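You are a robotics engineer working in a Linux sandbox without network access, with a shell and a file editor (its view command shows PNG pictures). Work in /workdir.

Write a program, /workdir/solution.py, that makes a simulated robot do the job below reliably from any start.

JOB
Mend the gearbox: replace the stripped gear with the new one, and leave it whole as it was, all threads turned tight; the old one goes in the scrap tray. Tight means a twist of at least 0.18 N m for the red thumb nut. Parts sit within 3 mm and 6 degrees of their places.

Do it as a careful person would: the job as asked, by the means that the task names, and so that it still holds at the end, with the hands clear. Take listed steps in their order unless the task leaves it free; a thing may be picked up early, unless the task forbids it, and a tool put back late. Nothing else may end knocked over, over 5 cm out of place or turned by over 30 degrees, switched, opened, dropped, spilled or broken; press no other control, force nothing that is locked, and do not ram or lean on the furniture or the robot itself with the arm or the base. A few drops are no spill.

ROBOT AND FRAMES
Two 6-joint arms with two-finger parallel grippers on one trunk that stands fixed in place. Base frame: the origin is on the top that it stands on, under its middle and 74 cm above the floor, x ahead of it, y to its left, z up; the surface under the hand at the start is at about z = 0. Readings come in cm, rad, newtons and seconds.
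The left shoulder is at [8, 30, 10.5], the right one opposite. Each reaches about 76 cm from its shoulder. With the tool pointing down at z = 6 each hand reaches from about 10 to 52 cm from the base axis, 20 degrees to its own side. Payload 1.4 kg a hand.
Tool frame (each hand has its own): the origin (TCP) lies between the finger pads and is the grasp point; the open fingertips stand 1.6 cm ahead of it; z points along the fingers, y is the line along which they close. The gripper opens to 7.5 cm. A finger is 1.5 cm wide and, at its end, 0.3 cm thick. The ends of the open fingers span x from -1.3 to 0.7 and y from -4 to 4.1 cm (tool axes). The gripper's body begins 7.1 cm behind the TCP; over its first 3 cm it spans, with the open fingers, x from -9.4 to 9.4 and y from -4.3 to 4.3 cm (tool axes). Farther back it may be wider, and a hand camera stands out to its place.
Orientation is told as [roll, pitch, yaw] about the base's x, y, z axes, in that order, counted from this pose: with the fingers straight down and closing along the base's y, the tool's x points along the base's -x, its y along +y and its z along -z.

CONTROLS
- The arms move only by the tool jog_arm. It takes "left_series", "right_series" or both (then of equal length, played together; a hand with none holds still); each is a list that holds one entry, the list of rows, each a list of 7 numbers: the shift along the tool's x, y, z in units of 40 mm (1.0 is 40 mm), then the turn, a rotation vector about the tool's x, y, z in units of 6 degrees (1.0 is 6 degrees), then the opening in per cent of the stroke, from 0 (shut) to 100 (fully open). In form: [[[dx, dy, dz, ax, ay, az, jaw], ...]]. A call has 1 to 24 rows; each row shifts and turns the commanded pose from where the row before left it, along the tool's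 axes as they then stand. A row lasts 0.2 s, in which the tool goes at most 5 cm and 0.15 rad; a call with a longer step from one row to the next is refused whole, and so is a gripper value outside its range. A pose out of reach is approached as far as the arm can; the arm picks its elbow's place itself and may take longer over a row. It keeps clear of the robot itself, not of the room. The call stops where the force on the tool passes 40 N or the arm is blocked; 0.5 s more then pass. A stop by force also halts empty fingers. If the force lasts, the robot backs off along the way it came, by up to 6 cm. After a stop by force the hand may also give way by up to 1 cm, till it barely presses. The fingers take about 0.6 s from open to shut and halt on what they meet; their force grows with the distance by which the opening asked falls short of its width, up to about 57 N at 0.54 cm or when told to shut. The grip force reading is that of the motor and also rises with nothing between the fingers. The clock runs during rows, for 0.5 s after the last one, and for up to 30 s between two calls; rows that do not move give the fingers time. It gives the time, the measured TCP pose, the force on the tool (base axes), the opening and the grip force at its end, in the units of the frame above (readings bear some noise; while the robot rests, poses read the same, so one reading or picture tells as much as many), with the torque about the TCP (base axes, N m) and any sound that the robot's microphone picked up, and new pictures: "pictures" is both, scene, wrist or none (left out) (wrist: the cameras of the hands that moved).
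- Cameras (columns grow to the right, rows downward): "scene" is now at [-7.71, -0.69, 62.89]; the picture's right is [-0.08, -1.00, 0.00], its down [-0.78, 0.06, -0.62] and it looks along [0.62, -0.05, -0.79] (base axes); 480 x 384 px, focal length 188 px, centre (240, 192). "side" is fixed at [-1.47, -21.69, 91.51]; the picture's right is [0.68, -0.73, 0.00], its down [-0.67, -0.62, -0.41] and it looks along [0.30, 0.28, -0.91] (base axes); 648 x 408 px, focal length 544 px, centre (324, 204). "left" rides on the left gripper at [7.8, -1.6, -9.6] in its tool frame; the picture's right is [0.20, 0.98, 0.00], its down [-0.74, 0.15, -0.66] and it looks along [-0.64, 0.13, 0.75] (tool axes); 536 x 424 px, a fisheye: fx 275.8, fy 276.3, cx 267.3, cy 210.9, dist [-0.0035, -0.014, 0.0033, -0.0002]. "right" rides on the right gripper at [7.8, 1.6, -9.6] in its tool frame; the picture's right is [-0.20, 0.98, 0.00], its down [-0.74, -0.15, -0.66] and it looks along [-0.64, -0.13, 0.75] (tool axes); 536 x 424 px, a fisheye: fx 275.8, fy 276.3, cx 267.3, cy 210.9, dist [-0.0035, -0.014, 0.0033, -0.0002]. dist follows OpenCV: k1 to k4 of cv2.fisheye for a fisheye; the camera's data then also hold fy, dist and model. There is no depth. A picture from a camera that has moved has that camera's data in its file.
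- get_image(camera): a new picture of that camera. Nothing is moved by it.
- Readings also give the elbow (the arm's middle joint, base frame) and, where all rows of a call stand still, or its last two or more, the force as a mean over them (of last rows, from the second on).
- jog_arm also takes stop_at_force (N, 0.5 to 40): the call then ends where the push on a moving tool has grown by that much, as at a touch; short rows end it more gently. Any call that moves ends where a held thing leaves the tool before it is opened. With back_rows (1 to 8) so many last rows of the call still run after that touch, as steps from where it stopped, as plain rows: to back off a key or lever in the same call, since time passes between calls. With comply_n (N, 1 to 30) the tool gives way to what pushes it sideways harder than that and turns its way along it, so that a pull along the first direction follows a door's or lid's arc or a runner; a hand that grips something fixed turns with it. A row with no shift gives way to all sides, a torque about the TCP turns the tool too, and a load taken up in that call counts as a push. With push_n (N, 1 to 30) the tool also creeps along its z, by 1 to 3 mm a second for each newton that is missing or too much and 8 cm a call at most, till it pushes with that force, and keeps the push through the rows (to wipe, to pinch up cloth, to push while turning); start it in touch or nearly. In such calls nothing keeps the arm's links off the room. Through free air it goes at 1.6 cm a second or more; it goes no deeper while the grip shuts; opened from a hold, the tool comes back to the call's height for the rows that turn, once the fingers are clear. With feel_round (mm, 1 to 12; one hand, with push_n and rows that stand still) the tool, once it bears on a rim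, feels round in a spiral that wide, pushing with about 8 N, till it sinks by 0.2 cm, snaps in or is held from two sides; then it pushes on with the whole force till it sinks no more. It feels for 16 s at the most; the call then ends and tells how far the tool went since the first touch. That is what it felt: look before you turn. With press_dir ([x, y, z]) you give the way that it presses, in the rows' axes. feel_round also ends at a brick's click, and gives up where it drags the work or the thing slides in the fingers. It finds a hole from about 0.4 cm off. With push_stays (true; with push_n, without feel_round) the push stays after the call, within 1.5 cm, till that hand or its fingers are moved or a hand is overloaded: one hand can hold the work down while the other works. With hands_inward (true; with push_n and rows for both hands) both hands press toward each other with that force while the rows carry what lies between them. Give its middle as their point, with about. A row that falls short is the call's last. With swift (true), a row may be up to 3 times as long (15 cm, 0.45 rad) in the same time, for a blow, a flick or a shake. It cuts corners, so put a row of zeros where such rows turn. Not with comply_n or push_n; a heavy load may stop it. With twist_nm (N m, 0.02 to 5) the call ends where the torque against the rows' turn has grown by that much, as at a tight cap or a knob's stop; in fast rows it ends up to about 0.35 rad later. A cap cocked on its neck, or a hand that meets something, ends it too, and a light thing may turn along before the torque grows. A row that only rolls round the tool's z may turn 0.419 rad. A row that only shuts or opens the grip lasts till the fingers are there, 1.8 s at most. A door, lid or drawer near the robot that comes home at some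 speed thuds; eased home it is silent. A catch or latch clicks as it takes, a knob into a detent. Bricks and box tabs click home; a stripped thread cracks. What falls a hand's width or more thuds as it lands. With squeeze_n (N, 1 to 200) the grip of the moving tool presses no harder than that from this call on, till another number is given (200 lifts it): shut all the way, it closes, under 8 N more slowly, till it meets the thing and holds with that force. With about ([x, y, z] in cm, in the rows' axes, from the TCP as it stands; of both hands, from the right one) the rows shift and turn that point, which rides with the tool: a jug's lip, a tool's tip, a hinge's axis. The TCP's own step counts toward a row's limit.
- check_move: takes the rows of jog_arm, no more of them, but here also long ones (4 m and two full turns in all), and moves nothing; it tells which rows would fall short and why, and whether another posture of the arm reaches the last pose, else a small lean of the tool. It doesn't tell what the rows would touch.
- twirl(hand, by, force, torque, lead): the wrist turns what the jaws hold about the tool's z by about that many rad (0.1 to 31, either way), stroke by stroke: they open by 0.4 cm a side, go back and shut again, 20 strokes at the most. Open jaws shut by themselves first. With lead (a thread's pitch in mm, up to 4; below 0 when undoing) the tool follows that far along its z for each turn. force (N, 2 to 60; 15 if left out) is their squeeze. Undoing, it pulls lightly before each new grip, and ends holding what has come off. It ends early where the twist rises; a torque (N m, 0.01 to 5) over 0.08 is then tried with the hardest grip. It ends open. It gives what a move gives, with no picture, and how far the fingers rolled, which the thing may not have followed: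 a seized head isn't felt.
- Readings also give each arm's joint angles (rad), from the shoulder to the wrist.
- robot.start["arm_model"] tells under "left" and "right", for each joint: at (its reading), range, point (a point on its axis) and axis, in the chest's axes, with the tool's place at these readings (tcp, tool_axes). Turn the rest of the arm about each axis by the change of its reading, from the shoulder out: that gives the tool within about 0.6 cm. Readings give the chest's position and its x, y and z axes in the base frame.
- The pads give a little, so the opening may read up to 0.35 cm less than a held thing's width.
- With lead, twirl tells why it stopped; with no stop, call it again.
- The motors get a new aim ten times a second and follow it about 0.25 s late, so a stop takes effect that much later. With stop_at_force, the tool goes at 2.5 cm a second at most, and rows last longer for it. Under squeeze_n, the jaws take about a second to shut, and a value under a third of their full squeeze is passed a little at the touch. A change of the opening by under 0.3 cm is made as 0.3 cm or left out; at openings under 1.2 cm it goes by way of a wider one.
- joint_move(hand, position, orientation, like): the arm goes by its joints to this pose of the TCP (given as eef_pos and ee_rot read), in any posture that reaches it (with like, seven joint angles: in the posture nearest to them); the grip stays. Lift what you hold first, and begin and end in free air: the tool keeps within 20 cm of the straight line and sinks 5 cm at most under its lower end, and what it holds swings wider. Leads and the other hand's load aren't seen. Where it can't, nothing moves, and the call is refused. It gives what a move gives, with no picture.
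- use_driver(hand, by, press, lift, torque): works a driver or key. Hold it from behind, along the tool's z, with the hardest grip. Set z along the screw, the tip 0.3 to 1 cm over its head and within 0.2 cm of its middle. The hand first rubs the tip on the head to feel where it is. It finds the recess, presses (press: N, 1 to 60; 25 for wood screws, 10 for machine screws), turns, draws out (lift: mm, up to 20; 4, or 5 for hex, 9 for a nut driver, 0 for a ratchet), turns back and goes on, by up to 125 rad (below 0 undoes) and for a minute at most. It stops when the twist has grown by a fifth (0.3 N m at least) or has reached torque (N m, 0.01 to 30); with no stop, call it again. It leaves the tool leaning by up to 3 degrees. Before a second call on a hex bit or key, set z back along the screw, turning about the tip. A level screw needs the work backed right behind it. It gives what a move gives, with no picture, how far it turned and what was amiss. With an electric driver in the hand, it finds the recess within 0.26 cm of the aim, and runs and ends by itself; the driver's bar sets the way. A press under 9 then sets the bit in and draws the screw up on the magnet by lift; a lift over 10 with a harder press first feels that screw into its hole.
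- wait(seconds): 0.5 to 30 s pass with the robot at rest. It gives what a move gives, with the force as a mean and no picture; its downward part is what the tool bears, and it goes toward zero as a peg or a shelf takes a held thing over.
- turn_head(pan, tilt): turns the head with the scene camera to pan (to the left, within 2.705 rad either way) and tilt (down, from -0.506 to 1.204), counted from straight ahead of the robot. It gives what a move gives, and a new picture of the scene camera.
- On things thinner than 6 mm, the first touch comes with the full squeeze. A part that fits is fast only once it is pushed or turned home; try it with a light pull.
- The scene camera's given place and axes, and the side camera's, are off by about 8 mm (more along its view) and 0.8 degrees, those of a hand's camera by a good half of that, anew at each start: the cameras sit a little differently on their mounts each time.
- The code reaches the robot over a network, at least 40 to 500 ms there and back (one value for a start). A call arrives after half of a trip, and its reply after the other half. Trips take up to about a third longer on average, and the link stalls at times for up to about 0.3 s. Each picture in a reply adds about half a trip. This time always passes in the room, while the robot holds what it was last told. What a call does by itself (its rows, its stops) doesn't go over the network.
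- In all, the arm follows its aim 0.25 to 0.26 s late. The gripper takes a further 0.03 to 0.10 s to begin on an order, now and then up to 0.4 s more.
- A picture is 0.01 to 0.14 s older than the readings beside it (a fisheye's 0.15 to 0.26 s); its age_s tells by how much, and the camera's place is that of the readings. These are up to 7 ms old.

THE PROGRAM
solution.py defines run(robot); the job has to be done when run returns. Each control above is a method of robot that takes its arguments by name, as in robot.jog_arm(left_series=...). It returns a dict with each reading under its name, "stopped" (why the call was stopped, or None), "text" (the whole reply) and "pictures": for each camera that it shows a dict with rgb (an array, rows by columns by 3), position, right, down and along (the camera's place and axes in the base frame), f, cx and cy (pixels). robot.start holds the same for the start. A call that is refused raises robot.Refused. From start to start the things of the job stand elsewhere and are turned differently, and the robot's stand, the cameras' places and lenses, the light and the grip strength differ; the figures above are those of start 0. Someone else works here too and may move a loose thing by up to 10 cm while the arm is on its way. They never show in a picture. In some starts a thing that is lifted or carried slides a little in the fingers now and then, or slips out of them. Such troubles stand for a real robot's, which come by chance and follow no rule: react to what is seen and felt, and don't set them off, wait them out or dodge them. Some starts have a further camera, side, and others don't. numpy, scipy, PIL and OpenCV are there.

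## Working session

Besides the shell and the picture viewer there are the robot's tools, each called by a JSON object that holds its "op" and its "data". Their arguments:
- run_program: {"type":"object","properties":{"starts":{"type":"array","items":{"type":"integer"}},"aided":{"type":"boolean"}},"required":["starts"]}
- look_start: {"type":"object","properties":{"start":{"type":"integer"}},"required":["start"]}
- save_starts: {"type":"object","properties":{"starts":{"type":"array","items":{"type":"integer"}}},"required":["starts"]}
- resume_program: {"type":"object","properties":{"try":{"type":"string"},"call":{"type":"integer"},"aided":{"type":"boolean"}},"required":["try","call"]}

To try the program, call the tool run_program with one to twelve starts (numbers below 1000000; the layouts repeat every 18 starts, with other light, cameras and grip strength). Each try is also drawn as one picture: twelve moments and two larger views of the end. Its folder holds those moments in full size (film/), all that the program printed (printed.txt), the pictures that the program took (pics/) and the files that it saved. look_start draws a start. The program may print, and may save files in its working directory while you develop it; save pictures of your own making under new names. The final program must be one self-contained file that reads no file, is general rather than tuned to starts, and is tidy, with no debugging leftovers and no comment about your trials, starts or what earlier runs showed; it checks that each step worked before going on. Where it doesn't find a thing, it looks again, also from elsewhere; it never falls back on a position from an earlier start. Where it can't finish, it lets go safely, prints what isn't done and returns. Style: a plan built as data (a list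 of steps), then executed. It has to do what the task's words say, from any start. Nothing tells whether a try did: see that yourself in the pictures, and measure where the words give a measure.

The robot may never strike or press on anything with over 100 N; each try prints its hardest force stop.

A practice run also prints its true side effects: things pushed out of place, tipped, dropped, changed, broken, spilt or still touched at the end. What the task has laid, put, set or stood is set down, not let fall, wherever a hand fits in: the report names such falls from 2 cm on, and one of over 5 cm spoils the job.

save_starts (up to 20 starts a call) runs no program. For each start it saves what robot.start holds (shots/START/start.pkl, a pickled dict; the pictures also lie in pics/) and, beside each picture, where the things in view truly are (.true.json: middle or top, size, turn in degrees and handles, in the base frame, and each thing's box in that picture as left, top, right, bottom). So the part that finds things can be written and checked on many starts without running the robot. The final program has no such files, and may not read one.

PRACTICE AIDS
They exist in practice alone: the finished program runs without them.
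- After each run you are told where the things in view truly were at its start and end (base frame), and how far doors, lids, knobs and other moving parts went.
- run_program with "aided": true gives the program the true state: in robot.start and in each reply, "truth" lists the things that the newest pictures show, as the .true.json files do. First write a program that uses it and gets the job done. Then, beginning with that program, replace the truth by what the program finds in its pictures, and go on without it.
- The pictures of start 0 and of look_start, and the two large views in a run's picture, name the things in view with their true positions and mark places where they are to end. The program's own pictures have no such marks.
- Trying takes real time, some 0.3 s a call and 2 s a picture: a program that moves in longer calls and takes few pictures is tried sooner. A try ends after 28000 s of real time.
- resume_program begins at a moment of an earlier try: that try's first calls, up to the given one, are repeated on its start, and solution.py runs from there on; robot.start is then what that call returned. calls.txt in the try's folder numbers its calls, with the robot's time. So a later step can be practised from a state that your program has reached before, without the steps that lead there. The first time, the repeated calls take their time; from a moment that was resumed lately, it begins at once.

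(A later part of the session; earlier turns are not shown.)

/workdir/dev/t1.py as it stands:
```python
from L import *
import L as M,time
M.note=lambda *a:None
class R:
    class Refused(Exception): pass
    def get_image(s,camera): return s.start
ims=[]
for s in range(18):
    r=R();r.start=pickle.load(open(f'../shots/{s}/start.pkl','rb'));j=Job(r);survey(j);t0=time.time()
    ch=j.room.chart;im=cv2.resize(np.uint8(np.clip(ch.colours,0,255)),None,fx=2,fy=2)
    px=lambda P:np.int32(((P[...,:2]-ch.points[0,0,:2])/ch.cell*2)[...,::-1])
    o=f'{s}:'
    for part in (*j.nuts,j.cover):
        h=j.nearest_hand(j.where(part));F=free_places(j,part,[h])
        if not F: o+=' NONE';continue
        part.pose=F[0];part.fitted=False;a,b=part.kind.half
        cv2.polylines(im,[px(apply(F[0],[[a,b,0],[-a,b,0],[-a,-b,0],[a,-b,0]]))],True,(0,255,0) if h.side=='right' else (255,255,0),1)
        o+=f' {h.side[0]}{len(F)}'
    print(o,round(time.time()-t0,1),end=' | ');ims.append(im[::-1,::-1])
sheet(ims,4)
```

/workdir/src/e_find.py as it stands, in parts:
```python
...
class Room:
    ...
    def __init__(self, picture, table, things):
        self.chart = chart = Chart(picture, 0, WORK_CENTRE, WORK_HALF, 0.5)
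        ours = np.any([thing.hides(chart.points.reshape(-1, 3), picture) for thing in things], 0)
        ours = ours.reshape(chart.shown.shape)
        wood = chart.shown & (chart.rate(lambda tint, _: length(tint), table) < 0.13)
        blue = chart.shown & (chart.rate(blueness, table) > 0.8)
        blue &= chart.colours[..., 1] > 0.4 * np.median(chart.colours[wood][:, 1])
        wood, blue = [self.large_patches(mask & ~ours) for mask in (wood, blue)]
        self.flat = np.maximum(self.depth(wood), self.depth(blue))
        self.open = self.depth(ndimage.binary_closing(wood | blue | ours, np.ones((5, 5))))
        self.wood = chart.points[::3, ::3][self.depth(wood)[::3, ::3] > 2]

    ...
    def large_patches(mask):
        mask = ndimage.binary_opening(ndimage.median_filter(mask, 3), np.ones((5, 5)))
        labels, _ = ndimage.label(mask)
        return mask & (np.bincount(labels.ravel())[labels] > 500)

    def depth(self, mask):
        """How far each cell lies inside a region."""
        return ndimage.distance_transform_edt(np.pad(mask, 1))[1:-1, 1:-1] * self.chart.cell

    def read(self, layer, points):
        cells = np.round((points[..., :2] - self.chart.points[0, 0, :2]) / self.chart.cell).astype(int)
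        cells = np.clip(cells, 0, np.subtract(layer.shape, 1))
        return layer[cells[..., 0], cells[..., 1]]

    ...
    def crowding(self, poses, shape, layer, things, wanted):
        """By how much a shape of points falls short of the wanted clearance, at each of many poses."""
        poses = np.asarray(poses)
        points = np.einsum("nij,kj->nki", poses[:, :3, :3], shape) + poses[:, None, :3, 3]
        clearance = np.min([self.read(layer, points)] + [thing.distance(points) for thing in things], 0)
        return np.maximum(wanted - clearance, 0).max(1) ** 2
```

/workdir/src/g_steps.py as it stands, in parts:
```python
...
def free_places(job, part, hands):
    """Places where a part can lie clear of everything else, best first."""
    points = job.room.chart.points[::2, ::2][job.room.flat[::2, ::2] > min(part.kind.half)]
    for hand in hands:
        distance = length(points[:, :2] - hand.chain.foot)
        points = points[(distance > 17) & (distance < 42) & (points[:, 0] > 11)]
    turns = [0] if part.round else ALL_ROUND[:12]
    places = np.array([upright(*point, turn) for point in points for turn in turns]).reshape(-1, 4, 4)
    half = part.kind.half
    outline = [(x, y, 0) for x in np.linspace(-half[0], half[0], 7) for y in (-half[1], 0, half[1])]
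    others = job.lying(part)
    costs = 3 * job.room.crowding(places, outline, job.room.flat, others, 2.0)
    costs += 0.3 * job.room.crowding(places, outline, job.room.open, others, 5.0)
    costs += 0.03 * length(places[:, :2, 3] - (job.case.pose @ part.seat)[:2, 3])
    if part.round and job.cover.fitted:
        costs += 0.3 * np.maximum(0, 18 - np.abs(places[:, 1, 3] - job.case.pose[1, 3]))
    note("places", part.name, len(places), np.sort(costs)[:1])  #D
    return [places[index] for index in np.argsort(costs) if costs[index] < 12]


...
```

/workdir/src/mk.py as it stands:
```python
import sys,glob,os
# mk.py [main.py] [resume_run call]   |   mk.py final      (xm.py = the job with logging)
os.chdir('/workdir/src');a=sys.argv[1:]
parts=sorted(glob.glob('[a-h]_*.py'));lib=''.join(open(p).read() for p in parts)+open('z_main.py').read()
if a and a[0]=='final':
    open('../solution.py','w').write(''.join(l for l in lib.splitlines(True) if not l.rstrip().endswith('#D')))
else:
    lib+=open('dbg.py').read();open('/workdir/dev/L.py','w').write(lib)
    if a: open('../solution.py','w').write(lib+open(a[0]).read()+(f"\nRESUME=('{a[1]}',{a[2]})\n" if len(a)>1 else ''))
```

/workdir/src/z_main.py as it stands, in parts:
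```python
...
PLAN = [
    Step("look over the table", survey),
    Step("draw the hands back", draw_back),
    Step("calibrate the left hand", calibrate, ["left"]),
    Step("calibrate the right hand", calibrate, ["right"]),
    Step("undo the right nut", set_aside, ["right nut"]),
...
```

View /workdir/dev/v.png

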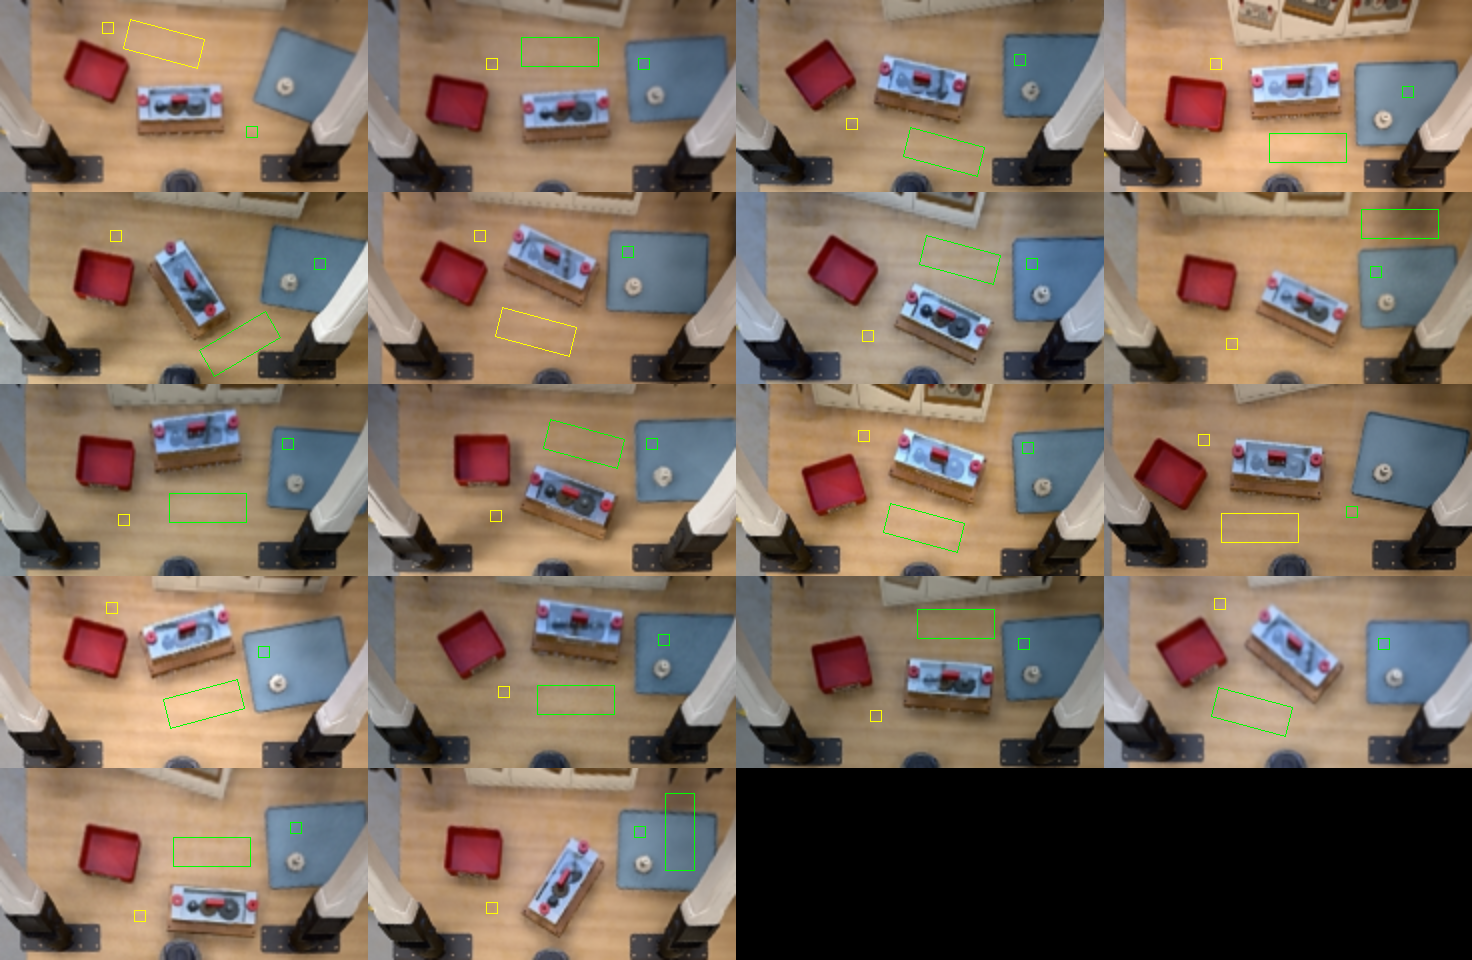

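```bash
cd /workdir/src; python3 - <<'E'
p='e_find.py';t=open(p).read()
t=t.replace("wood, blue = [self.large_patches(mask & ~ours) for mask in (wood, blue)]","wood, blue = self.large_patches(wood), self.large_patches(blue)")
t=t.replace("self.wood = chart.points[::3, ::3][self.depth(wood)[::3, ::3] > 2]","self.wood = chart.points[::3, ::3][self.depth(wood & ~ours)[::3, ::3] > 2]")
open(p,'w').write(t)
p='g_steps.py';t=open(p).read()
t=t.replace("np.linspace(-half[0], half[0], 7)","np.linspace(-half[0], half[0], 15)")
t=t.replace("    costs = 3 * job.room.crowding(places, outline, job.room.flat, others, 2.0)\n    costs += 0.3 *","    cramped = job.room.crowding(places, outline, job.room.flat, others, 2.0)\n    costs = 3 * cramped + 0.3 *")
t=t.replace("if costs[index] < 12]","if cramped[index] < 1]")
open(p,'w').write(t)
E
python3 mk.py xm.py; cd ../dev; python3 t1.py
```

```text
0: r481 l413 l35 0.2 | 1: r414 l568 r99 0.2 | 2: r518 l486 r159 0.2 | 3: r303 l567 r84 0.1 | 4: r415 l446 r8 0.2 | 5: r489 l565 l533 0.3 | 6: r618 l499 r287 0.3 | 7: r503 l380 r69 0.2 | 8: r615 l621 r898 0.3 | 9: r515 l475 r239 0.2 | 10: r413 l416 r286 0.2 | 11: r558 l561 l220 0.3 | 12: r555 l532 r815 0.3 | 13: r529 l701 r1131 0.3 | 14: r386 l516 r47 0.2 | 15: r624 l524 r350 0.3 | 16: r664 l650 r713 0.3 | 17: r438 l484 r17 0.2 | 
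```

{"op": "run_program", "data": {"starts": [1,3,13], "aided": true}}

```text
start 1: the program ran to its end; ended at 1989 s after 1891 calls; force stops 1, the hardest at 40 N; side effects: none; picture: runs/013_start1/film.png
truly, at the start (base frame, cm): gearbox case middle [21.0, -3.2, 3.2], turned -86.0 degrees; small gear middle [20.7, 1.6, 3.9], turned -86.0 degrees; large gear middle [21.3, -6.9, 3.9], turned -86.0 degrees; new gear middle [26.2, -25.4, 1.6], turned -78.0 degrees; gearbox cover middle [21.0, -3.2, 6.4], turned -86.0 degrees; red thumb nut middle [20.5, 5.2, 6.4], turned -86.0 degrees; red thumb nut middle [21.6, -11.6, 6.4], turned -86.0 degrees; stripped gear middle [21.1, -2.0, 3.9], turned -78.0 degrees; scrap tray top [24.0, 23.1, 0.4], turned -101.0 degrees; blue spares tray middle [30.6, -31.1, 0.5], turned -86.0 degrees; scrap tray middle [24.0, 23.1, 1.6], turned -101.0 degrees; green plug middle [26.0, 43.2, 0.7], turned 180.0 degrees; blue plug middle [20.7, 43.4, 0.7], turned -180.0 degrees; yellow plug middle [15.5, 43.2, 0.7], turned 180.0 degrees; gearbox leaflet middle [56.4, 1.7, 13.3], turned -99.0 degrees; shirt basket middle [34.0, -63.2, 4.0], turned 180.0 degrees
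truly, at the end (base frame, cm): gearbox case middle [21.1, -3.2, 3.2], turned -87.0 degrees; small gear middle [20.8, 1.6, 3.9], turned -86.0 degrees; large gear middle [21.3, -6.9, 3.9], turned -86.0 degrees; new gear middle [21.0, -2.0, 3.9], turned -46.0 degrees; gearbox cover middle [36.1, -0.9, 1.2], turned -91.0 degrees; red thumb nut middle [34.7, 15.0, 0.7], turned -78.0 degrees; red thumb nut middle [34.1, -22.9, 1.1], turned 86.0 degrees; stripped gear middle [24.1, 23.3, 1.6], turned 11.0 degrees; scrap tray top [24.1, 23.1, 0.4], turned -101.0 degrees; blue spares tray middle [30.6, -31.1, 0.5], turned -86.0 degrees; scrap tray middle [24.1, 23.1, 1.6], turned -101.0 degrees; green plug middle [26.0, 43.2, 0.7], turned 180.0 degrees; blue plug middle [20.7, 43.4, 0.7], turned -180.0 degrees; yellow plug middle [15.5, 43.2, 0.7], turned 180.0 degrees; shirt basket middle [34.0, -63.2, 4.0], turned 180.0 degrees; teal club t-shirt middle [33.1, -64.2, 3.9], its own corners (two of the hem, then the upper outer ends) [[41.2, -64.7, 0.6], [33.6, -66.5, 0.5], [31.5, -54.4, 0.5], [39.2, -71.5, 0.7]], the middle of its top edge [23.9, -58.9, 0.6], 17% lying open
find the stripped gear - the stripped gear does not show
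fit the cover - the cover does not go down onto its seat
fit the cover - jog_arm was refused: row 1 steps farther than a row can; nothing moved
fit the cover - the cover does not go down onto its seat
fit the cover - the right hand was stopped: stopped in row 12 (right hand): the force on the tool passed its limit at 40 N (the readings are from after the stop); the commanded pose is now the measured one
fit the cover - the cover does not go down onto its seat
fit the cover - the cover does not go down onto its seat
Stopped: the cover does not go down onto its seat. Not done: fit the cover; screw the right nut on; tighten the right nut; screw the left nut on; tighten the left nut; take the hands clear.

start 3: the program ran to its end; ended at 374 s after 235 calls; force stops 0; side effects: none; picture: runs/013_start3/film.png
truly, at the start (base frame, cm): gearbox case middle [25.1, -2.9, 3.2], turned -86.0 degrees; small gear middle [24.7, 1.9, 3.9], turned -86.0 degrees; large gear middle [25.3, -6.6, 3.9], turned -86.0 degrees; new gear middle [18.7, -24.2, 1.6], turned -80.0 degrees; gearbox cover middle [25.1, -2.9, 6.4], turned -86.0 degrees; red thumb nut middle [24.5, 5.5, 6.4], turned -86.0 degrees; red thumb nut middle [25.6, -11.3, 6.4], turned -86.0 degrees; stripped gear middle [25.1, -1.7, 3.9], turned -78.0 degrees; scrap tray top [21.7, 20.6, 0.4], turned -97.0 degrees; blue spares tray middle [22.9, -30.1, 0.5], turned -88.0 degrees; gearbox leaflet middle [47.9, -8.7, 13.3], turned -85.0 degrees; scrap tray middle [21.7, 20.6, 1.6], turned -97.0 degrees; green plug middle [21.0, 43.2, 0.7], turned 180.0 degrees; yellow plug middle [10.5, 43.2, 0.7], turned 180.0 degrees; shirt basket middle [29.0, -63.2, 4.0], turned 180.0 degrees; teal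 club t-shirt middle [28.1, -64.2, 3.9], its own corners (two of the hem, then the upper outer ends) [[36.2, -64.7, 0.6], [28.6, -66.5, 0.5], [26.5, -54.4, 0.5], [34.2, -71.5, 0.7]], the middle of its top edge [18.9, -58.9, 0.6], 17% lying open
truly, at the end (base frame, cm): gearbox case middle [25.1, -2.9, 3.2], turned -86.0 degrees; small gear middle [24.7, 1.9, 3.9], turned -86.0 degrees; large gear middle [25.3, -6.6, 3.9], turned -86.0 degrees; new gear middle [18.7, -24.2, 1.6], turned -80.0 degrees; gearbox cover middle [18.1, -2.8, 3.5], turned -86.0 degrees; red thumb nut middle [33.6, 17.7, 0.7], turned -159.0 degrees; red thumb nut middle [27.9, -21.2, 1.1], turned 139.0 degrees; stripped gear middle [25.1, -1.7, 3.9], turned -78.0 degrees; scrap tray top [21.7, 20.6, 0.4], turned -97.0 degrees; blue spares tray middle [22.9, -30.1, 0.5], turned -88.0 degrees; scrap tray middle [21.7, 20.6, 1.6], turned -97.0 degrees; green plug middle [21.0, 43.2, 0.7], turned 180.0 degrees; gearbox leaflet middle [47.9, -8.7, 13.3], turned -85.0 degrees; shirt basket middle [29.0, -63.2, 4.0], turned 180.0 degrees; teal club t-shirt middle [28.1, -64.2, 3.9], its own corners (two of the hem, then the upper outer ends) [[36.2, -64.7, 0.6], [28.6, -66.5, 0.5], [26.5, -54.4, 0.5], [34.2, -71.5, 0.7]], the middle of its top edge [18.9, -58.9, 0.6], 17% lying open
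lift the cover off - the right hand was stopped: stopped in row 4 (right hand): the held thing left the tool; the commanded pose is now the measured one
lift the cover off - the cover is not where it was
lift the cover off - the right hand cannot get to [17.1 14.7  3. ]
lift the cover off - the left hand cannot get to [17.1 14.7  3. ]
lift the cover off - the left hand cannot get to [17.1 14.7  3. ]
lift the cover off - the left hand cannot get to [17.1 14.7  3. ]
Stopped: the left hand cannot get to [17.1 14.7  3. ]. Not done: lift the cover off; find the stripped gear; put the stripped gear in the scrap tray; fit the new gear; fit the cover; screw the right nut on; tighten the right nut; screw the left nut on; tighten the left nut; take the hands clear.

start 13: the program ran to its end; ended at 1087 s after 657 calls; force stops 0; side effects: none; picture: runs/013_start13/film.png
truly, at the start (base frame, cm): gearbox case middle [34.2, -7.0, 3.2], turned -98.0 degrees; small gear middle [35.0, -2.3, 3.9], turned -98.0 degrees; large gear middle [33.7, -10.7, 3.9], turned -98.0 degrees; new gear middle [25.8, -28.1, 1.6], turned -83.0 degrees; gearbox cover middle [34.2, -7.0, 6.4], turned -98.0 degrees; red thumb nut middle [35.5, 1.3, 6.4], turned -98.0 degrees; red thumb nut middle [33.0, -15.4, 6.4], turned -98.0 degrees; stripped gear middle [34.6, -5.9, 3.9], turned -90.0 degrees; scrap tray top [31.1, 18.7, 0.4], turned -59.0 degrees; blue spares tray middle [29.7, -34.2, 0.5], turned -91.0 degrees; scrap tray middle [31.1, 18.7, 1.6], turned -59.0 degrees; green plug middle [26.0, 43.2, 0.7], turned 180.0 degrees; blue plug middle [20.7, 43.4, 0.7], turned -180.0 degrees; gearbox leaflet middle [56.4, -8.5, 13.3], turned -92.0 degrees; yellow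 plug middle [15.5, 43.2, 0.7], turned 180.0 degrees; shirt basket middle [34.0, -63.2, 4.0], turned 180.0 degrees
truly, at the end (base frame, cm): gearbox case middle [34.3, -7.1, 3.2], turned -99.0 degrees; small gear middle [35.0, -2.4, 3.9], turned -99.0 degrees; large gear middle [33.7, -10.7, 3.9], turned -99.0 degrees; new gear middle [34.4, -6.0, 3.9], turned -60.0 degrees; gearbox cover middle [34.2, -7.2, 6.3], turned -99.0 degrees; red thumb nut middle [35.6, 1.2, 6.4], turned -162.0 degrees; red thumb nut middle [32.9, -15.4, 6.4], turned -90.0 degrees; stripped gear middle [31.2, 18.7, 1.6], turned -7.0 degrees; scrap tray top [31.1, 18.7, 0.4], turned -59.0 degrees; blue spares tray middle [29.7, -34.2, 0.5], turned -91.0 degrees; scrap tray middle [31.1, 18.7, 1.6], turned -59.0 degrees; green plug middle [26.0, 43.2, 0.7], turned 180.0 degrees; blue plug middle [20.7, 43.4, 0.7], turned -180.0 degrees; yellow plug middle [15.5, 43.2, 0.7], turned 180.0 degrees; shirt basket middle [34.0, -63.2, 4.0], turned 180.0 degrees; teal club t-shirt middle [33.1, -64.2, 3.9], its own corners (two of the hem, then the upper outer ends) [[41.2, -64.7, 0.6], [33.6, -66.5, 0.5], [31.5, -54.4, 0.5], [39.2, -71.5, 0.7]], the middle of its top edge [23.9, -58.9, 0.6], 17% lying open
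undo the left nut - the fingers closed to 0.0 cm on the left nut
screw the left nut on - the left nut is not where it was
The gearbox is mended.
```

```bash
cd /workdir/runs; grep -v "settle" 013_start13/notes.txt | cut -c1-190
```

```text
[0] == look over the table
[1] survey gearbox 0.71 e[0.20 0.60 0.20] y2
[1] survey scrap tray 0.88 e[-0.30 0.50 0.20] y-1
[1] survey new gear 0.65 e[0.20 0.85 -0.20]
[1] == draw the hands back
[3] == calibrate the left hand
[4] choose left [31.22 -2.32 12.00] -150.00 1.64 -1.60
[8] fit gearbox 192 0.18 [34.34 -6.17 0.94 1.11 -0.90 -96.22] e[0.14 0.83 0.94] y2
[8] fit gearbox 237 0.78 [34.22 -7.33 0.93 1.18 -0.87 -96.22] e[0.02 -0.33 0.93] y2
[13] fit gearbox 116 0.39 [34.02 -7.30 1.77 2.27 2.59 -92.60] e[-0.18 -0.30 1.77] y5
[13] fit gearbox 206 0.81 [35.22 -6.89 0.72 1.13 -1.09 -95.73] e[1.02 0.11 0.72] y2
[17] fit gearbox 166 0.88 [35.05 -7.30 0.84 0.68 -1.33 -96.15] e[0.85 -0.30 0.84] y2
[17] fit gearbox 166 0.88 [35.05 -7.30 0.84 0.69 -1.34 -96.15] e[0.85 -0.30 0.84] y2
[21] fit gearbox 177 0.71 [34.91 -7.55 0.84 1.25 -1.22 -96.05] e[0.71 -0.55 0.84] y2
[21] fit gearbox 177 0.71 [34.91 -7.55 0.84 1.25 -1.22 -96.05] e[0.71 -0.55 0.84] y2
[25] fit gearbox 183 0.78 [34.36 -7.58 0.94 0.90 -0.73 -96.28] e[0.16 -0.58 0.94] y2
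[25] fit gearbox 183 0.78 [34.36 -7.58 0.94 0.90 -0.74 -96.28] e[0.16 -0.58 0.94] y2
[25] left offset [-0.20 0.00 0.90 -0.10 -1.20 -1.50] [-0.44 0.49 -0.02] 1.48
[25] == calibrate the right hand
[27] choose right [33.79 -7.06 12.00] -30.00 0.29 1.10
[30] fit gearbox 244 0.88 [34.23 -6.42 0.19 1.19 0.42 -99.58] e[0.03 0.58 0.19] y-2
[30] fit gearbox 244 0.88 [34.23 -6.42 0.19 1.19 0.42 -99.58] e[0.03 0.58 0.19] y-2
[34] fit gearbox 217 0.86 [34.29 -6.37 0.16 1.53 0.37 -99.44] e[0.09 0.63 0.16] y-1
[34] fit gearbox 217 0.86 [34.29 -6.36 0.16 1.53 0.37 -99.44] e[0.09 0.64 0.16] y-1
[38] fit gearbox 213 0.83 [34.24 -6.48 0.22 1.58 0.56 -99.35] e[0.04 0.52 0.22] y-1
[38] fit gearbox 213 0.83 [34.24 -6.48 0.22 1.58 0.56 -99.35] e[0.04 0.52 0.22] y-1
[42] fit gearbox 188 0.88 [34.34 -6.41 0.29 2.07 0.67 -99.28] e[0.14 0.59 0.29] y-1
[42] fit gearbox 188 0.88 [34.34 -6.41 0.29 2.06 0.67 -99.28] e[0.14 0.59 0.29] y-1
[46] fit gearbox 319 0.88 [34.29 -6.38 0.19 2.00 0.63 -99.32] e[0.09 0.62 0.19] y-1
[46] fit gearbox 319 0.88 [34.29 -6.38 0.19 2.00 0.63 -99.32] e[0.09 0.62 0.19] y-1
[46] right offset [0.10 -0.10 0.60 0.90 0.70 -0.80] [-0.53 -0.74 0.02] 0.70
[46] == undo the right nut
[48] choose right [32.49 -15.41 7.84] -8.44 0.00 0.59
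[51] fit gearbox 207 0.87 [33.87 -7.30 -0.16 -0.15 0.08 -98.82] e[-0.33 -0.30 -0.16] y-1
[51] fit gearbox 207 0.87 [33.87 -7.30 -0.16 -0.14 0.08 -98.82] e[-0.33 -0.30 -0.16] y-1
[56] fit gearbox 181 0.95 [33.75 -7.12 -0.19 -0.07 -0.03 -98.42] e[-0.45 -0.12 -0.19] y-0
[56] fit gearbox 181 0.95 [33.75 -7.12 -0.19 -0.08 -0.03 -98.42] e[-0.45 -0.12 -0.19] y-0
[56] fit right nut 82 0.78 [32.50 -15.42 5.52 0.75 0.06 -98.41] e[-0.50 -0.02 -0.18]
[56] fit right nut 82 0.78 [32.50 -15.42 5.52 0.79 0.08 -98.42] e[-0.50 -0.02 -0.18]
[58] unscrew right nut 220.02 5.70
[95] pull 0.05 [0.00 0.50 -9.40]
[102] pull 0.05 [0.40 -1.20 -8.60]
[109] pull 0.97 [0.00 -0.70 -1.30]
[109] off at 6.31
[110] places right nut 789 [0.33]
[111] choose right [35.00 -26.00 2.10] -60.00 0.06 1.07
[115] watch right nut 61 1.00 59 0.90 [-0.07 0.01 -0.09 -0.01 -0.07 0.00] [0.03 -0.01 -0.20 -0.22 -2.07 -0.00] e[-0.69 -0.19 -0.19] tilt2
[116] set down right nut 0.18 [-0.20 -0.30 6.40]
[119] == undo the left nut
[122] choose left [34.98 1.20 7.60] 6.58 0.46 0.84
[125] fit gearbox 234 0.93 [33.98 -7.26 -0.21 -0.20 0.41 -97.50] e[-0.22 -0.16 -0.21] y2
[125] fit gearbox 234 0.93 [33.98 -7.26 -0.21 -0.20 0.41 -97.50] e[-0.22 -0.16 -0.21] y2
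[130] fit gearbox 190 0.86 [33.94 -7.25 -0.15 0.11 0.28 -97.55] e[-0.26 -0.15 -0.15] y1
[130] fit gearbox 190 0.86 [33.94 -7.25 -0.15 0.11 0.28 -97.55] e[-0.26 -0.15 -0.15] y1
[130] fit left nut 94 1.00 [35.00 1.07 5.62 0.03 -0.42 -97.55] e[-0.50 -0.13 -0.08]
[130] fit left nut 94 1.00 [35.00 1.07 5.62 0.01 -0.37 -97.55] e[-0.50 -0.13 -0.08]
[132] unscrew left nut 220.02 5.73
[144] TROUBLE the fingers closed to 0.0 cm on the left nut
[144] == undo the left nut
[148] choose left [35.05 1.04 7.68] 7.45 0.47 0.86
[152] fit gearbox 234 0.93 [34.17 -7.09 -0.16 -0.17 0.39 -97.23] e[-0.03 0.01 -0.16] y2
[152] fit gearbox 234 0.93 [34.17 -7.09 -0.16 -0.17 0.39 -97.23] e[-0.03 0.01 -0.16] y2
[157] fit gearbox 197 0.87 [33.89 -7.32 -0.17 -0.10 0.22 -97.67] e[-0.31 -0.22 -0.17] y1
[157] fit gearbox 197 0.87 [33.89 -7.32 -0.17 -0.10 0.22 -97.67] e[-0.31 -0.22 -0.17] y1
[157] fit left nut 90 0.93 [34.98 1.01 5.73 0.34 -1.01 -97.68] e[-0.52 -0.19 -0.07]
[157] fit left nut 90 0.93 [34.98 1.01 5.73 0.31 -1.01 -97.67] e[-0.52 -0.19 -0.07]
[159] unscrew left nut 220.02 5.88
[183] pull -0.02 [-1.70 1.20 -6.70]
[190] pull -0.04 [-1.30 1.60 -5.10]
[196] pull -0.00 [-0.80 1.20 -6.10]
[203] pull 0.96 [-1.90 2.60 -0.40]
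[203] off at 6.37
[204] places left nut 898 [0.46]
[205] choose left [42.00 11.00 2.10] -90.00 0.28 -0.97
[209] watch left nut 60 0.95 60 1.00 [-0.11 0.02 -0.01 0.00 -0.14 -0.00] [-0.18 0.01 0.09 0.13 -0.41 0.00] e[-0.42 -0.10 -0.30] tilt1
[210] set down left nut -0.33 [0.10 -0.50 2.80]
[213] == lift the cover off
[217] choose right [33.92 -7.33 7.48] 82.33 0.92 -0.67
[220] fit gearbox 232 0.92 [33.72 -7.13 0.03 0.10 -0.24 -98.65] e[-0.58 -0.03 0.03] y0
[220] fit gearbox 232 0.92 [33.72 -7.13 0.03 0.11 -0.23 -98.65] e[-0.58 -0.03 0.03] y0
[223] fit gearbox 198 0.85 [33.77 -7.11 0.07 0.04 -0.27 -98.72] e[-0.53 -0.01 0.07] y0
[223] fit gearbox 198 0.85 [33.77 -7.11 0.07 0.04 -0.26 -98.72] e[-0.53 -0.01 0.07] y0
[230] places cover 5436 [0.46]
[231] choose right [19.01 -2.97 2.52] 75.00 0.11 -0.15
[234] watch cover 30 0.38 30 0.38 [0.01 0.05 -0.03 -0.05 -0.05 0.04] [-0.00 0.06 -0.09 -0.16 -1.13 0.02] e[-0.52 0.08 0.25] y0 tilt1
[235] set down cover 0.26 [-1.00 -1.20 4.00]
[238] == find the stripped gear
[240] choose left [33.75 -7.08 9.07] -158.72 3.55 -1.72
[244] fit gearbox 237 0.79 [33.79 -7.18 0.02 -0.05 -0.52 -97.67] e[-0.51 -0.08 0.02] y1
[244] fit gearbox 237 0.79 [33.79 -7.18 0.02 -0.05 -0.52 -97.67] e[-0.51 -0.08 0.02] y1
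[246] fit gearbox 240 0.81 [33.79 -7.17 0.02 -0.05 -0.51 -97.66] e[-0.51 -0.07 0.02] y1
[246] fit gearbox 240 0.81 [33.79 -7.17 0.02 -0.06 -0.51 -97.66] e[-0.51 -0.07 0.02] y1
[246] fit stripped gear 94 0.70 [33.98 -5.96 2.86 0.61 -0.47 -97.70] e[-0.62 -0.06 0.16]
[246] fit stripped gear 20 0.16 [33.51 -8.17 2.51 -0.11 -0.37 82.34] e[-1.09 -2.27 -0.19]
[246] == put the stripped gear in the scrap tray
[248] choose left [33.92 -5.99 5.43] -142.66 0.45 -1.46
[251] fit gearbox 202 0.83 [33.97 -7.07 0.02 -0.48 -0.12 -97.19] e[-0.33 0.03 0.02] y2
[251] fit gearbox 202 0.83 [33.97 -7.06 0.02 -0.47 -0.13 -97.20] e[-0.33 0.04 0.02] y2
[254] fit gearbox 189 0.88 [33.88 -7.08 0.03 -0.19 -0.19 -97.34] e[-0.42 0.02 0.03] y2
[254] fit gearbox 189 0.88 [33.88 -7.08 0.03 -0.17 -0.19 -97.34] e[-0.42 0.02 0.03] y2
[262] choose left [30.76 19.26 3.12] -60.00 0.00 -0.53
[265] tray [[0.78 [30.62 18.79 0.00 0.00 0.00 -60.00]]] e[-0.48 0.09 0.00] y-1
[268] watch stripped gear 56 0.71 59 0.68 [0.04 0.01 0.08 0.06 0.11 -0.00] [-0.12 -0.02 0.14 -0.01 3.90 0.00] e[-0.52 -0.23 -0.29]
[269] set down stripped gear -0.28 [-0.60 0.40 2.80]
[275] tray [[0.84 [30.49 18.56 0.00 0.00 0.00 -60.00]] [0.35 [33.29 14.96 0.00 -0.00 -0.00 -150.00]]] e[-0.61 -0.14 0.00] y-1
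[275] == fit the new gear
[278] choose right [26.00 -27.25 2.90] -30.00 0.00 0.56
[281] fit new gear 18 0.13 [25.91 -27.35 0.56 0.12 -0.43 -90.00] e[0.11 0.75 0.16]
[281] fit new gear 109 0.96 [25.18 -28.36 0.26 -0.75 -0.23 -90.00] e[-0.62 -0.26 -0.14]
[284] fit new gear 81 0.84 [25.05 -28.34 0.26 -0.77 0.22 -90.00] e[-0.75 -0.24 -0.14]
[284] fit new gear 81 0.84 [25.05 -28.34 0.26 -0.75 0.23 -90.01] e[-0.75 -0.24 -0.14]
[289] choose right [34.09 -5.91 5.41] -7.34 0.01 0.77
[292] fit gearbox 273 0.84 [33.70 -7.15 -0.03 -0.21 0.03 -98.78] e[-0.60 -0.05 -0.03] y0
[292] fit gearbox 273 0.84 [33.70 -7.15 -0.03 -0.21 0.03 -98.78] e[-0.60 -0.05 -0.03] y0
[294] fit gearbox 271 0.83 [33.69 -7.15 -0.04 -0.25 0.02 -98.80] e[-0.61 -0.05 -0.04] y0
[294] fit gearbox 271 0.83 [33.69 -7.15 -0.04 -0.25 0.02 -98.80] e[-0.61 -0.05 -0.04] y0
[294] watch new gear 70 0.81 70 0.81 [-0.02 0.02 0.02 0.11 -0.01 0.00] [-0.07 0.04 0.07 0.70 0.60 -0.00] e[-0.68 -0.07 0.11] tilt1
[294] teeth [0.46 -4.46] 0.67 0.72
[305] fit gearbox 261 0.92 [33.83 -7.20 -0.01 0.06 0.07 -99.05] e[-0.47 -0.10 -0.01] y-0
[305] fit gearbox 261 0.92 [33.83 -7.20 -0.01 0.06 0.07 -99.05] e[-0.47 -0.10 -0.01] y-0
[305] watch new gear 69 0.81 69 0.83 [-0.01 0.01 0.01 0.12 0.02 0.00] [-0.06 0.03 0.02 1.09 1.60 -0.01] e[-0.56 -0.05 0.16] tilt1
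[305] line up 0.18 e[-0.56 -0.05 0.16] tilt1 e[-0.47 -0.10 -0.01] y-0
[316] fit gearbox 259 0.89 [33.81 -7.26 0.00 -0.04 0.01 -99.02] e[-0.49 -0.16 0.00] y-0
[316] fit gearbox 259 0.89 [33.81 -7.26 0.00 -0.04 0.01 -99.02] e[-0.49 -0.16 0.00] y-0
[316] watch new gear 70 0.85 69 0.83 [-0.01 0.01 0.01 0.13 0.02 0.00] [-0.06 0.03 0.01 1.22 1.74 -0.02] e[-0.53 -0.12 0.18] tilt1
[316] line up 0.08 e[-0.53 -0.12 0.18] tilt1 e[-0.49 -0.16 0.00] y-0
[317] press 0.02 [0.00 1.20 6.70]
[322] fit gearbox 252 0.89 [33.79 -7.28 0.02 0.02 -0.09 -98.96] e[-0.51 -0.18 0.02] y0
[322] fit gearbox 252 0.89 [33.79 -7.28 0.02 0.02 -0.09 -98.96] e[-0.51 -0.18 0.02] y0
[322] fit new gear 93 0.96 [33.95 -6.15 2.74 0.11 -0.30 -98.96] e[-0.45 -0.15 0.04]
[322] fit new gear 93 0.96 [33.95 -6.14 2.74 0.16 -0.29 -98.94] e[-0.45 -0.14 0.04]
[322] seated new gear [0.02 -0.02 -0.01 -0.07 0.04 -0.01]
[322] == fit the cover
[324] choose right [18.82 -3.08 2.76] 74.91 0.42 -0.14
[327] fit cover 90 1.00 [18.92 -3.09 0.08 -0.96 0.85 -104.68] e[-0.38 0.11 0.08] y0
[327] fit cover 90 1.00 [18.92 -3.09 0.08 -0.94 0.85 -104.67] e[-0.38 0.11 0.08] y0
[330] fit cover 81 0.84 [18.98 -3.11 0.01 -0.09 0.09 -105.15] e[-0.32 0.09 0.01] y-0
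[330] fit cover 81 0.84 [18.98 -3.11 0.01 -0.08 0.13 -105.14] e[-0.32 0.09 0.01] y-0
[338] choose right [33.76 -7.43 7.81] 81.04 0.31 -0.64
[341] fit gearbox 249 0.91 [33.86 -7.35 0.05 -0.03 -0.25 -98.94] e[-0.44 -0.25 0.05] y0
[341] fit gearbox 250 0.91 [33.86 -7.35 0.05 -0.02 -0.24 -98.94] e[-0.44 -0.25 0.05] y0
[352] fit gearbox 240 0.90 [33.82 -7.08 0.01 0.39 0.21 -99.03] e[-0.48 0.02 0.01] y-0
[352] fit gearbox 240 0.90 [33.82 -7.08 0.01 0.39 0.21 -99.03] e[-0.48 0.02 0.01] y-0
[352] watch cover 17 0.44 35 0.79 [0.01 0.07 0.00 -0.03 0.01 0.05] [0.05 0.08 -0.29 0.53 0.78 -0.27] e[-0.43 0.04 0.37] y-0 tilt2
[352] line up 0.47 e[-0.43 0.04 0.37] y-0 tilt2 e[-0.48 0.02 0.01] y-0
[363] fit gearbox 223 0.86 [33.89 -7.25 0.05 0.29 -0.21 -99.00] e[-0.41 -0.15 0.05] y-0
[363] fit gearbox 223 0.86 [33.89 -7.25 0.05 0.29 -0.21 -99.00] e[-0.41 -0.15 0.05] y0
[363] watch cover 35 0.71 36 0.79 [-0.01 0.01 -0.02 0.01 -0.03 -0.04] [-0.07 0.05 -0.09 0.13 0.72 -0.63] e[-0.35 -0.06 0.34] y-0 tilt2
[363] line up 0.09 e[-0.35 -0.06 0.34] y-0 tilt2 e[-0.41 -0.15 0.05] y-0
[364] press -0.12 [0.90 4.10 6.90]
[369] fit gearbox 219 0.83 [33.87 -7.29 0.08 0.11 -0.30 -99.01] e[-0.43 -0.19 0.08] y-0
[369] fit gearbox 219 0.83 [33.86 -7.29 0.08 0.10 -0.30 -99.01] e[-0.44 -0.19 0.08] y-0
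[369] fit cover 81 0.89 [33.87 -7.35 5.25 -0.57 -0.46 -99.21] e[-0.33 -0.15 0.05] y-0
[369] fit cover 82 0.90 [33.87 -7.35 5.25 -0.55 -0.50 -99.19] e[-0.33 -0.15 0.05] y-0
[369] seated cover [0.06 0.04 -0.03 -0.26 0.10 -0.18]
[369] == screw the right nut on
[371] choose right [34.87 -26.08 2.35] -60.22 0.07 1.07
[375] fit right nut 94 1.00 [34.95 -26.28 -0.02 -0.76 -0.05 -60.22] e[-0.55 -0.48 -0.42]
[375] fit right nut 94 1.00 [34.95 -26.28 -0.02 -0.75 -0.06 -60.22] e[-0.55 -0.48 -0.42]
[378] fit right nut 94 1.00 [34.87 -26.16 0.08 -1.25 -0.93 -60.15] e[-0.63 -0.36 -0.32]
[378] fit right nut 94 1.00 [34.87 -26.16 0.07 -1.21 -0.93 -60.11] e[-0.63 -0.36 -0.33]
[383] choose right [32.52 -15.57 7.90] -9.01 0.00 0.59
[386] fit gearbox 217 0.84 [33.70 -7.28 -0.24 -0.42 -0.05 -98.61] e[-0.60 -0.18 -0.24] y0
[386] fit gearbox 217 0.84 [33.70 -7.28 -0.24 -0.42 -0.05 -98.61] e[-0.60 -0.18 -0.24] y0
[396] fit gearbox 163 0.94 [33.82 -7.20 -0.06 0.30 -0.44 -98.84] e[-0.48 -0.10 -0.06] y0
[396] fit gearbox 163 0.94 [33.82 -7.20 -0.06 0.30 -0.45 -98.85] e[-0.48 -0.10 -0.06] y0
[396] watch right nut 60 0.91 60 1.00 [-0.15 -0.00 -0.05 0.00 -0.20 -0.00] [-0.14 -0.00 0.00 -0.00 -2.27 -0.00] e[-0.60 -0.06 -0.08] tilt1
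[396] line up 0.22 e[-0.60 -0.06 -0.08] tilt1 e[-0.48 -0.10 -0.06] y0
[407] fit gearbox 164 0.94 [33.86 -7.30 -0.10 0.25 -0.36 -99.11] e[-0.44 -0.20 -0.10] y-0
[407] fit gearbox 164 0.94 [33.86 -7.30 -0.10 0.25 -0.36 -99.11] e[-0.44 -0.20 -0.10] y-0
[407] watch right nut 58 0.95 59 0.97 [-0.01 0.00 0.02 -0.00 -0.10 -0.00] [0.01 0.00 0.04 -0.04 -1.94 -0.00] e[-0.54 -0.17 -0.07] tilt1
[407] line up 0.24 e[-0.54 -0.17 -0.07] tilt1 e[-0.44 -0.20 -0.10] y-0
[418] fit gearbox 165 0.96 [33.88 -7.29 -0.10 0.34 -0.43 -99.04] e[-0.42 -0.19 -0.10] y-0
[418] fit gearbox 166 0.96 [33.88 -7.29 -0.10 0.34 -0.42 -99.04] e[-0.42 -0.19 -0.10] y-0
[418] watch right nut 58 0.86 57 0.85 [-0.01 0.00 0.02 -0.01 -0.09 -0.00] [0.01 0.00 0.03 -0.07 -1.82 -0.00] e[-0.47 -0.16 -0.13] tilt1
[418] line up 0.09 e[-0.47 -0.16 -0.13] tilt1 e[-0.42 -0.19 -0.10] y-0
[421] pull 0.13 [-1.00 0.10 -12.20]
[427] choose right [32.50 -15.57 7.70] -9.04 0.00 0.59
[430] fit gearbox 212 0.91 [33.66 -7.18 -0.19 -0.28 0.24 -98.70] e[-0.54 -0.08 -0.19] y0
[430] fit gearbox 215 0.92 [33.66 -7.18 -0.18 -0.29 0.25 -98.70] e[-0.54 -0.08 -0.18] y0
[435] fit gearbox 194 0.94 [33.68 -7.19 -0.16 -0.23 0.08 -98.79] e[-0.52 -0.09 -0.16] y0
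[435] fit gearbox 194 0.94 [33.68 -7.19 -0.16 -0.24 0.08 -98.79] e[-0.52 -0.09 -0.16] y0
[435] fit right nut 80 0.78 [32.41 -15.49 6.08 0.55 -0.76 -98.82] e[-0.49 -0.09 -0.12]
[435] fit right nut 80 0.78 [32.41 -15.49 6.08 0.56 -0.74 -98.82] e[-0.49 -0.09 -0.12]
[437] run down right nut 220.02 6.22
[439] stroke 6.22 0.04 [1.20 -0.80 2.00]
[444] stroke 6.16 0.05 [0.10 1.20 0.30]
[448] stroke 6.10 0.05 [3.60 0.20 1.60]
[453] stroke 6.04 0.03 [1.30 0.70 1.50]
[458] stroke 5.97 0.05 [1.80 0.70 0.40]
[463] stroke 5.91 0.01 [2.10 0.00 0.80]
[468] stroke 5.85 0.06 [3.10 0.60 4.00]
[473] stroke 5.79 0.05 [1.50 0.30 0.30]
[478] STOP right stopped in row 20 (right hand): the torque grew by the amount asked; the commanded pose is now the measured one
[478] stroke 5.73 -0.04 [-0.50 -1.10 -0.90]
[479] == tighten the right nut
[481] choose right [32.43 -15.48 7.66] -8.79 0.00 0.59
[484] fit gearbox 227 0.93 [33.59 -7.24 -0.19 -0.33 0.28 -98.63] e[-0.61 -0.14 -0.19] y0
[484] fit gearbox 227 0.93 [33.59 -7.24 -0.19 -0.33 0.27 -98.63] e[-0.61 -0.14 -0.19] y0
[489] fit gearbox 179 0.96 [33.68 -7.19 -0.14 -0.26 -0.01 -98.76] e[-0.52 -0.09 -0.14] y0
[489] fit gearbox 179 0.96 [33.68 -7.19 -0.15 -0.25 -0.01 -98.76] e[-0.52 -0.09 -0.15] y0
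[489] fit right nut 77 0.70 [32.39 -15.49 5.58 0.69 -0.31 -98.76] e[-0.51 -0.09 -0.12]
[489] fit right nut 76 0.68 [32.39 -15.49 5.58 0.66 -0.32 -98.76] e[-0.51 -0.09 -0.12]
[495] STOP right stopped in row 12 (right hand): the torque grew by the amount asked; the commanded pose is now the measured one
[495] twist 0.35 -0.02 True [[red thumb [42.60 11.20 0.70] 109.00 0] [red thumb [32.90 -15.40 6.40] -70.00 0] [gearbox c [34.20 -7.10 3.20] -99.00 0]]
[500] STOP right stopped in row 4 (right hand): the torque grew by the amount asked; the commanded pose is now the measured one
[500] twist 0.04 -0.01 True [[red thumb [42.60 11.20 0.70] 109.00 0] [red thumb [32.90 -15.40 6.40] -70.00 0] [gearbox c [34.20 -7.10 3.20] -99.00 0]]
[504] fit gearbox 165 0.88 [33.71 -7.32 -0.08 -0.42 -0.07 -99.09] e[-0.49 -0.22 -0.08] y-0
[504] fit gearbox 165 0.88 [33.71 -7.32 -0.08 -0.40 -0.08 -99.09] e[-0.49 -0.22 -0.08] y-0
[504] fit right nut 92 0.98 [32.36 -15.61 5.68 0.46 0.00 -99.09] e[-0.54 -0.21 -0.02]
[504] fit right nut 92 0.98 [32.37 -15.61 5.68 0.46 0.01 -99.09] e[-0.53 -0.21 -0.02]
[504] == screw the left nut on
[507] choose left [42.07 10.85 1.80] -90.14 0.28 -0.97
[510] fit left nut 94 1.00 [42.17 11.12 -0.16 0.29 -1.14 -90.15] e[-0.43 -0.08 -0.16]
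[510] fit left nut 94 1.00 [42.17 11.12 -0.16 0.33 -1.18 -90.14] e[-0.43 -0.08 -0.16]
[513] fit left nut 0 0.00 [42.17 11.12 -0.16 -0.00 -0.00 -90.14] e[-4.33 -5.88 -0.16]
[513] fit left nut 0 0.00 [42.17 11.12 -0.16 -0.00 -0.00 -90.14] e[-4.33 -5.88 -0.16]
[513] fit left nut 87 0.89 [45.94 17.05 -0.03 0.85 -3.43 -89.88] e[-0.56 0.05 -0.03]
[513] fit left nut 41 0.36 [62.69 -0.74 0.82 -15.16 -0.60 -89.34] e[16.19 -17.74 0.82]
[513] fit left nut 17 0.00 [34.28 18.58 0.70 -3.10 4.57 -90.14] e[-12.22 1.58 0.70]
[513] fit left nut 23 0.24 [36.39 15.57 1.16 2.59 -12.07 -89.81] e[-10.11 -1.43 1.16]
[513] fit left nut 33 0.34 [28.85 11.13 0.89 6.18 0.30 -90.08] e[-17.65 -5.87 0.89]
[513] TROUBLE the left nut is not where it was
[513] == screw the left nut on
[515] choose left [45.94 17.05 2.07] -59.86 4.00 -0.64
[518] fit left nut 93 0.98 [46.19 17.01 -0.28 0.80 -0.08 -89.89] e[-0.31 0.01 -0.28]
[518] fit left nut 94 1.00 [46.19 17.01 -0.28 0.83 -0.11 -89.86] e[-0.31 0.01 -0.28]
[521] fit left nut 92 0.96 [46.12 16.90 -0.37 -0.07 -1.04 -89.85] e[-0.38 -0.10 -0.37]
[521] fit left nut 92 0.96 [46.12 16.90 -0.37 -0.07 -1.04 -89.85] e[-0.38 -0.10 -0.37]
[529] choose left [35.07 1.01 7.67] 5.91 0.45 0.83
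[533] fit gearbox 234 0.84 [34.01 -7.35 -0.15 -0.12 0.08 -97.87] e[-0.19 -0.25 -0.15] y1
[533] fit gearbox 234 0.84 [34.01 -7.35 -0.15 -0.12 0.07 -97.87] e[-0.19 -0.25 -0.15] y1
[546] fit gearbox 215 0.92 [34.19 -7.18 -0.17 -0.23 -0.16 -97.76] e[-0.01 -0.08 -0.17] y1
[546] fit gearbox 215 0.92 [34.19 -7.18 -0.17 -0.23 -0.16 -97.76] e[-0.01 -0.08 -0.17] y1
[546] watch left nut 61 0.97 60 0.97 [0.07 0.01 0.08 0.02 -0.01 -0.00] [0.06 0.01 0.10 0.22 -0.36 0.00] e[-0.17 -0.00 -0.17] tilt1
[546] line up 0.39 e[-0.17 -0.00 -0.17] tilt1 e[-0.01 -0.08 -0.17] y1
[557] fit gearbox 206 0.90 [34.09 -7.18 -0.24 -0.13 -0.06 -97.91] e[-0.11 -0.08 -0.24] y1
[557] fit gearbox 205 0.90 [34.09 -7.18 -0.24 -0.13 -0.06 -97.91] e[-0.11 -0.08 -0.24] y1
[557] watch left nut 61 1.00 61 1.00 [-0.01 -0.00 0.02 -0.01 -0.12 -0.00] [0.01 -0.01 0.02 -0.23 -1.66 -0.00] e[-0.27 -0.10 -0.21]
[557] line up 0.05 e[-0.27 -0.10 -0.21] e[-0.11 -0.08 -0.24] y1
[560] pull 0.18 [-0.30 2.10 -9.10]
[566] choose left [35.26 1.16 7.55] 7.09 0.46 0.85
[570] fit gearbox 216 0.87 [34.22 -7.17 -0.20 -0.00 0.21 -97.78] e[-0.08 -0.07 -0.20] y1
[570] fit gearbox 216 0.87 [34.22 -7.17 -0.20 -0.01 0.20 -97.78] e[-0.08 -0.07 -0.20] y1
[575] fit gearbox 188 0.83 [33.92 -7.29 -0.17 0.13 0.36 -98.12] e[-0.38 -0.19 -0.17] y1
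[575] fit gearbox 188 0.83 [33.92 -7.29 -0.17 0.13 0.37 -98.12] e[-0.38 -0.19 -0.17] y1
[575] fit left nut 89 0.92 [35.07 1.00 6.17 0.30 -0.95 -98.09] e[-0.53 -0.20 -0.03]
[575] fit left nut 89 0.92 [35.07 1.00 6.17 0.31 -0.93 -98.11] e[-0.53 -0.20 -0.03]
[577] run down left nut 220.02 6.30
[580] stroke 6.30 0.08 [1.30 -2.00 1.30]
[585] stroke 6.24 0.04 [0.70 -1.20 1.50]
[590] stroke 6.18 0.05 [0.00 0.40 3.70]
[595] stroke 6.12 0.01 [0.10 1.20 2.40]
[600] stroke 6.06 0.03 [3.10 -1.50 2.10]
[605] stroke 5.99 0.04 [-0.90 0.90 2.20]
[610] stroke 5.93 0.03 [2.40 -1.50 1.60]
[615] stroke 5.87 0.00 [0.70 -0.20 1.60]
[620] stroke 5.81 0.05 [0.30 0.70 -0.30]
[625] STOP left stopped in row 3 (left hand): the torque grew by the amount asked; the commanded pose is now the measured one
[625] stroke 5.75 -0.08 [1.90 -0.80 3.10]
[626] == tighten the left nut
[628] choose left [35.12 0.98 7.67] -143.12 0.49 -1.58
[632] fit gearbox 157 0.79 [33.97 -7.15 -0.02 0.18 -0.32 -98.19] e[-0.33 -0.05 -0.02] y1
[632] fit gearbox 156 0.78 [33.97 -7.15 -0.02 0.19 -0.32 -98.20] e[-0.33 -0.05 -0.02] y1
[637] fit gearbox 181 0.75 [34.10 -7.18 -0.14 0.08 0.23 -97.83] e[-0.20 -0.08 -0.14] y1
[637] fit gearbox 181 0.75 [34.10 -7.18 -0.14 0.08 0.23 -97.83] e[-0.20 -0.08 -0.14] y1
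[637] fit left nut 86 0.82 [35.18 1.15 5.67 0.08 -0.86 -97.84] e[-0.42 -0.05 -0.03]
[637] fit left nut 86 0.82 [35.18 1.15 5.67 0.10 -0.85 -97.83] e[-0.42 -0.05 -0.03]
[645] STOP left stopped in row 9 (left hand): the torque grew by the amount asked; the commanded pose is now the measured one
[645] twist 0.24 0.01 True [[red thumb [35.60 1.20 6.40] -147.00 0] [red thumb [32.90 -15.40 6.40] -90.00 0] [gearbox c [34.30 -7.10 3.20] -99.00 0]]
[652] STOP left stopped in row 4 (left hand): the torque grew by the amount asked; the commanded pose is now the measured one
[652] twist 0.03 -0.02 True [[red thumb [35.60 1.20 6.40] -147.00 0] [red thumb [32.90 -15.40 6.40] -90.00 0] [gearbox c [34.30 -7.10 3.20] -99.00 0]]
[656] fit gearbox 214 0.84 [33.97 -7.26 -0.17 0.04 0.29 -98.00] e[-0.33 -0.16 -0.17] y1
[656] fit gearbox 214 0.84 [33.97 -7.26 -0.17 0.04 0.28 -98.00] e[-0.33 -0.16 -0.17] y1
[656] fit left nut 93 0.98 [35.11 1.02 5.58 -0.34 -0.97 -97.95] e[-0.49 -0.18 -0.12]
[656] fit left nut 92 0.96 [35.11 1.02 5.58 -0.34 -0.93 -97.98] e[-0.49 -0.18 -0.12]
[656] == take the hands clear
```

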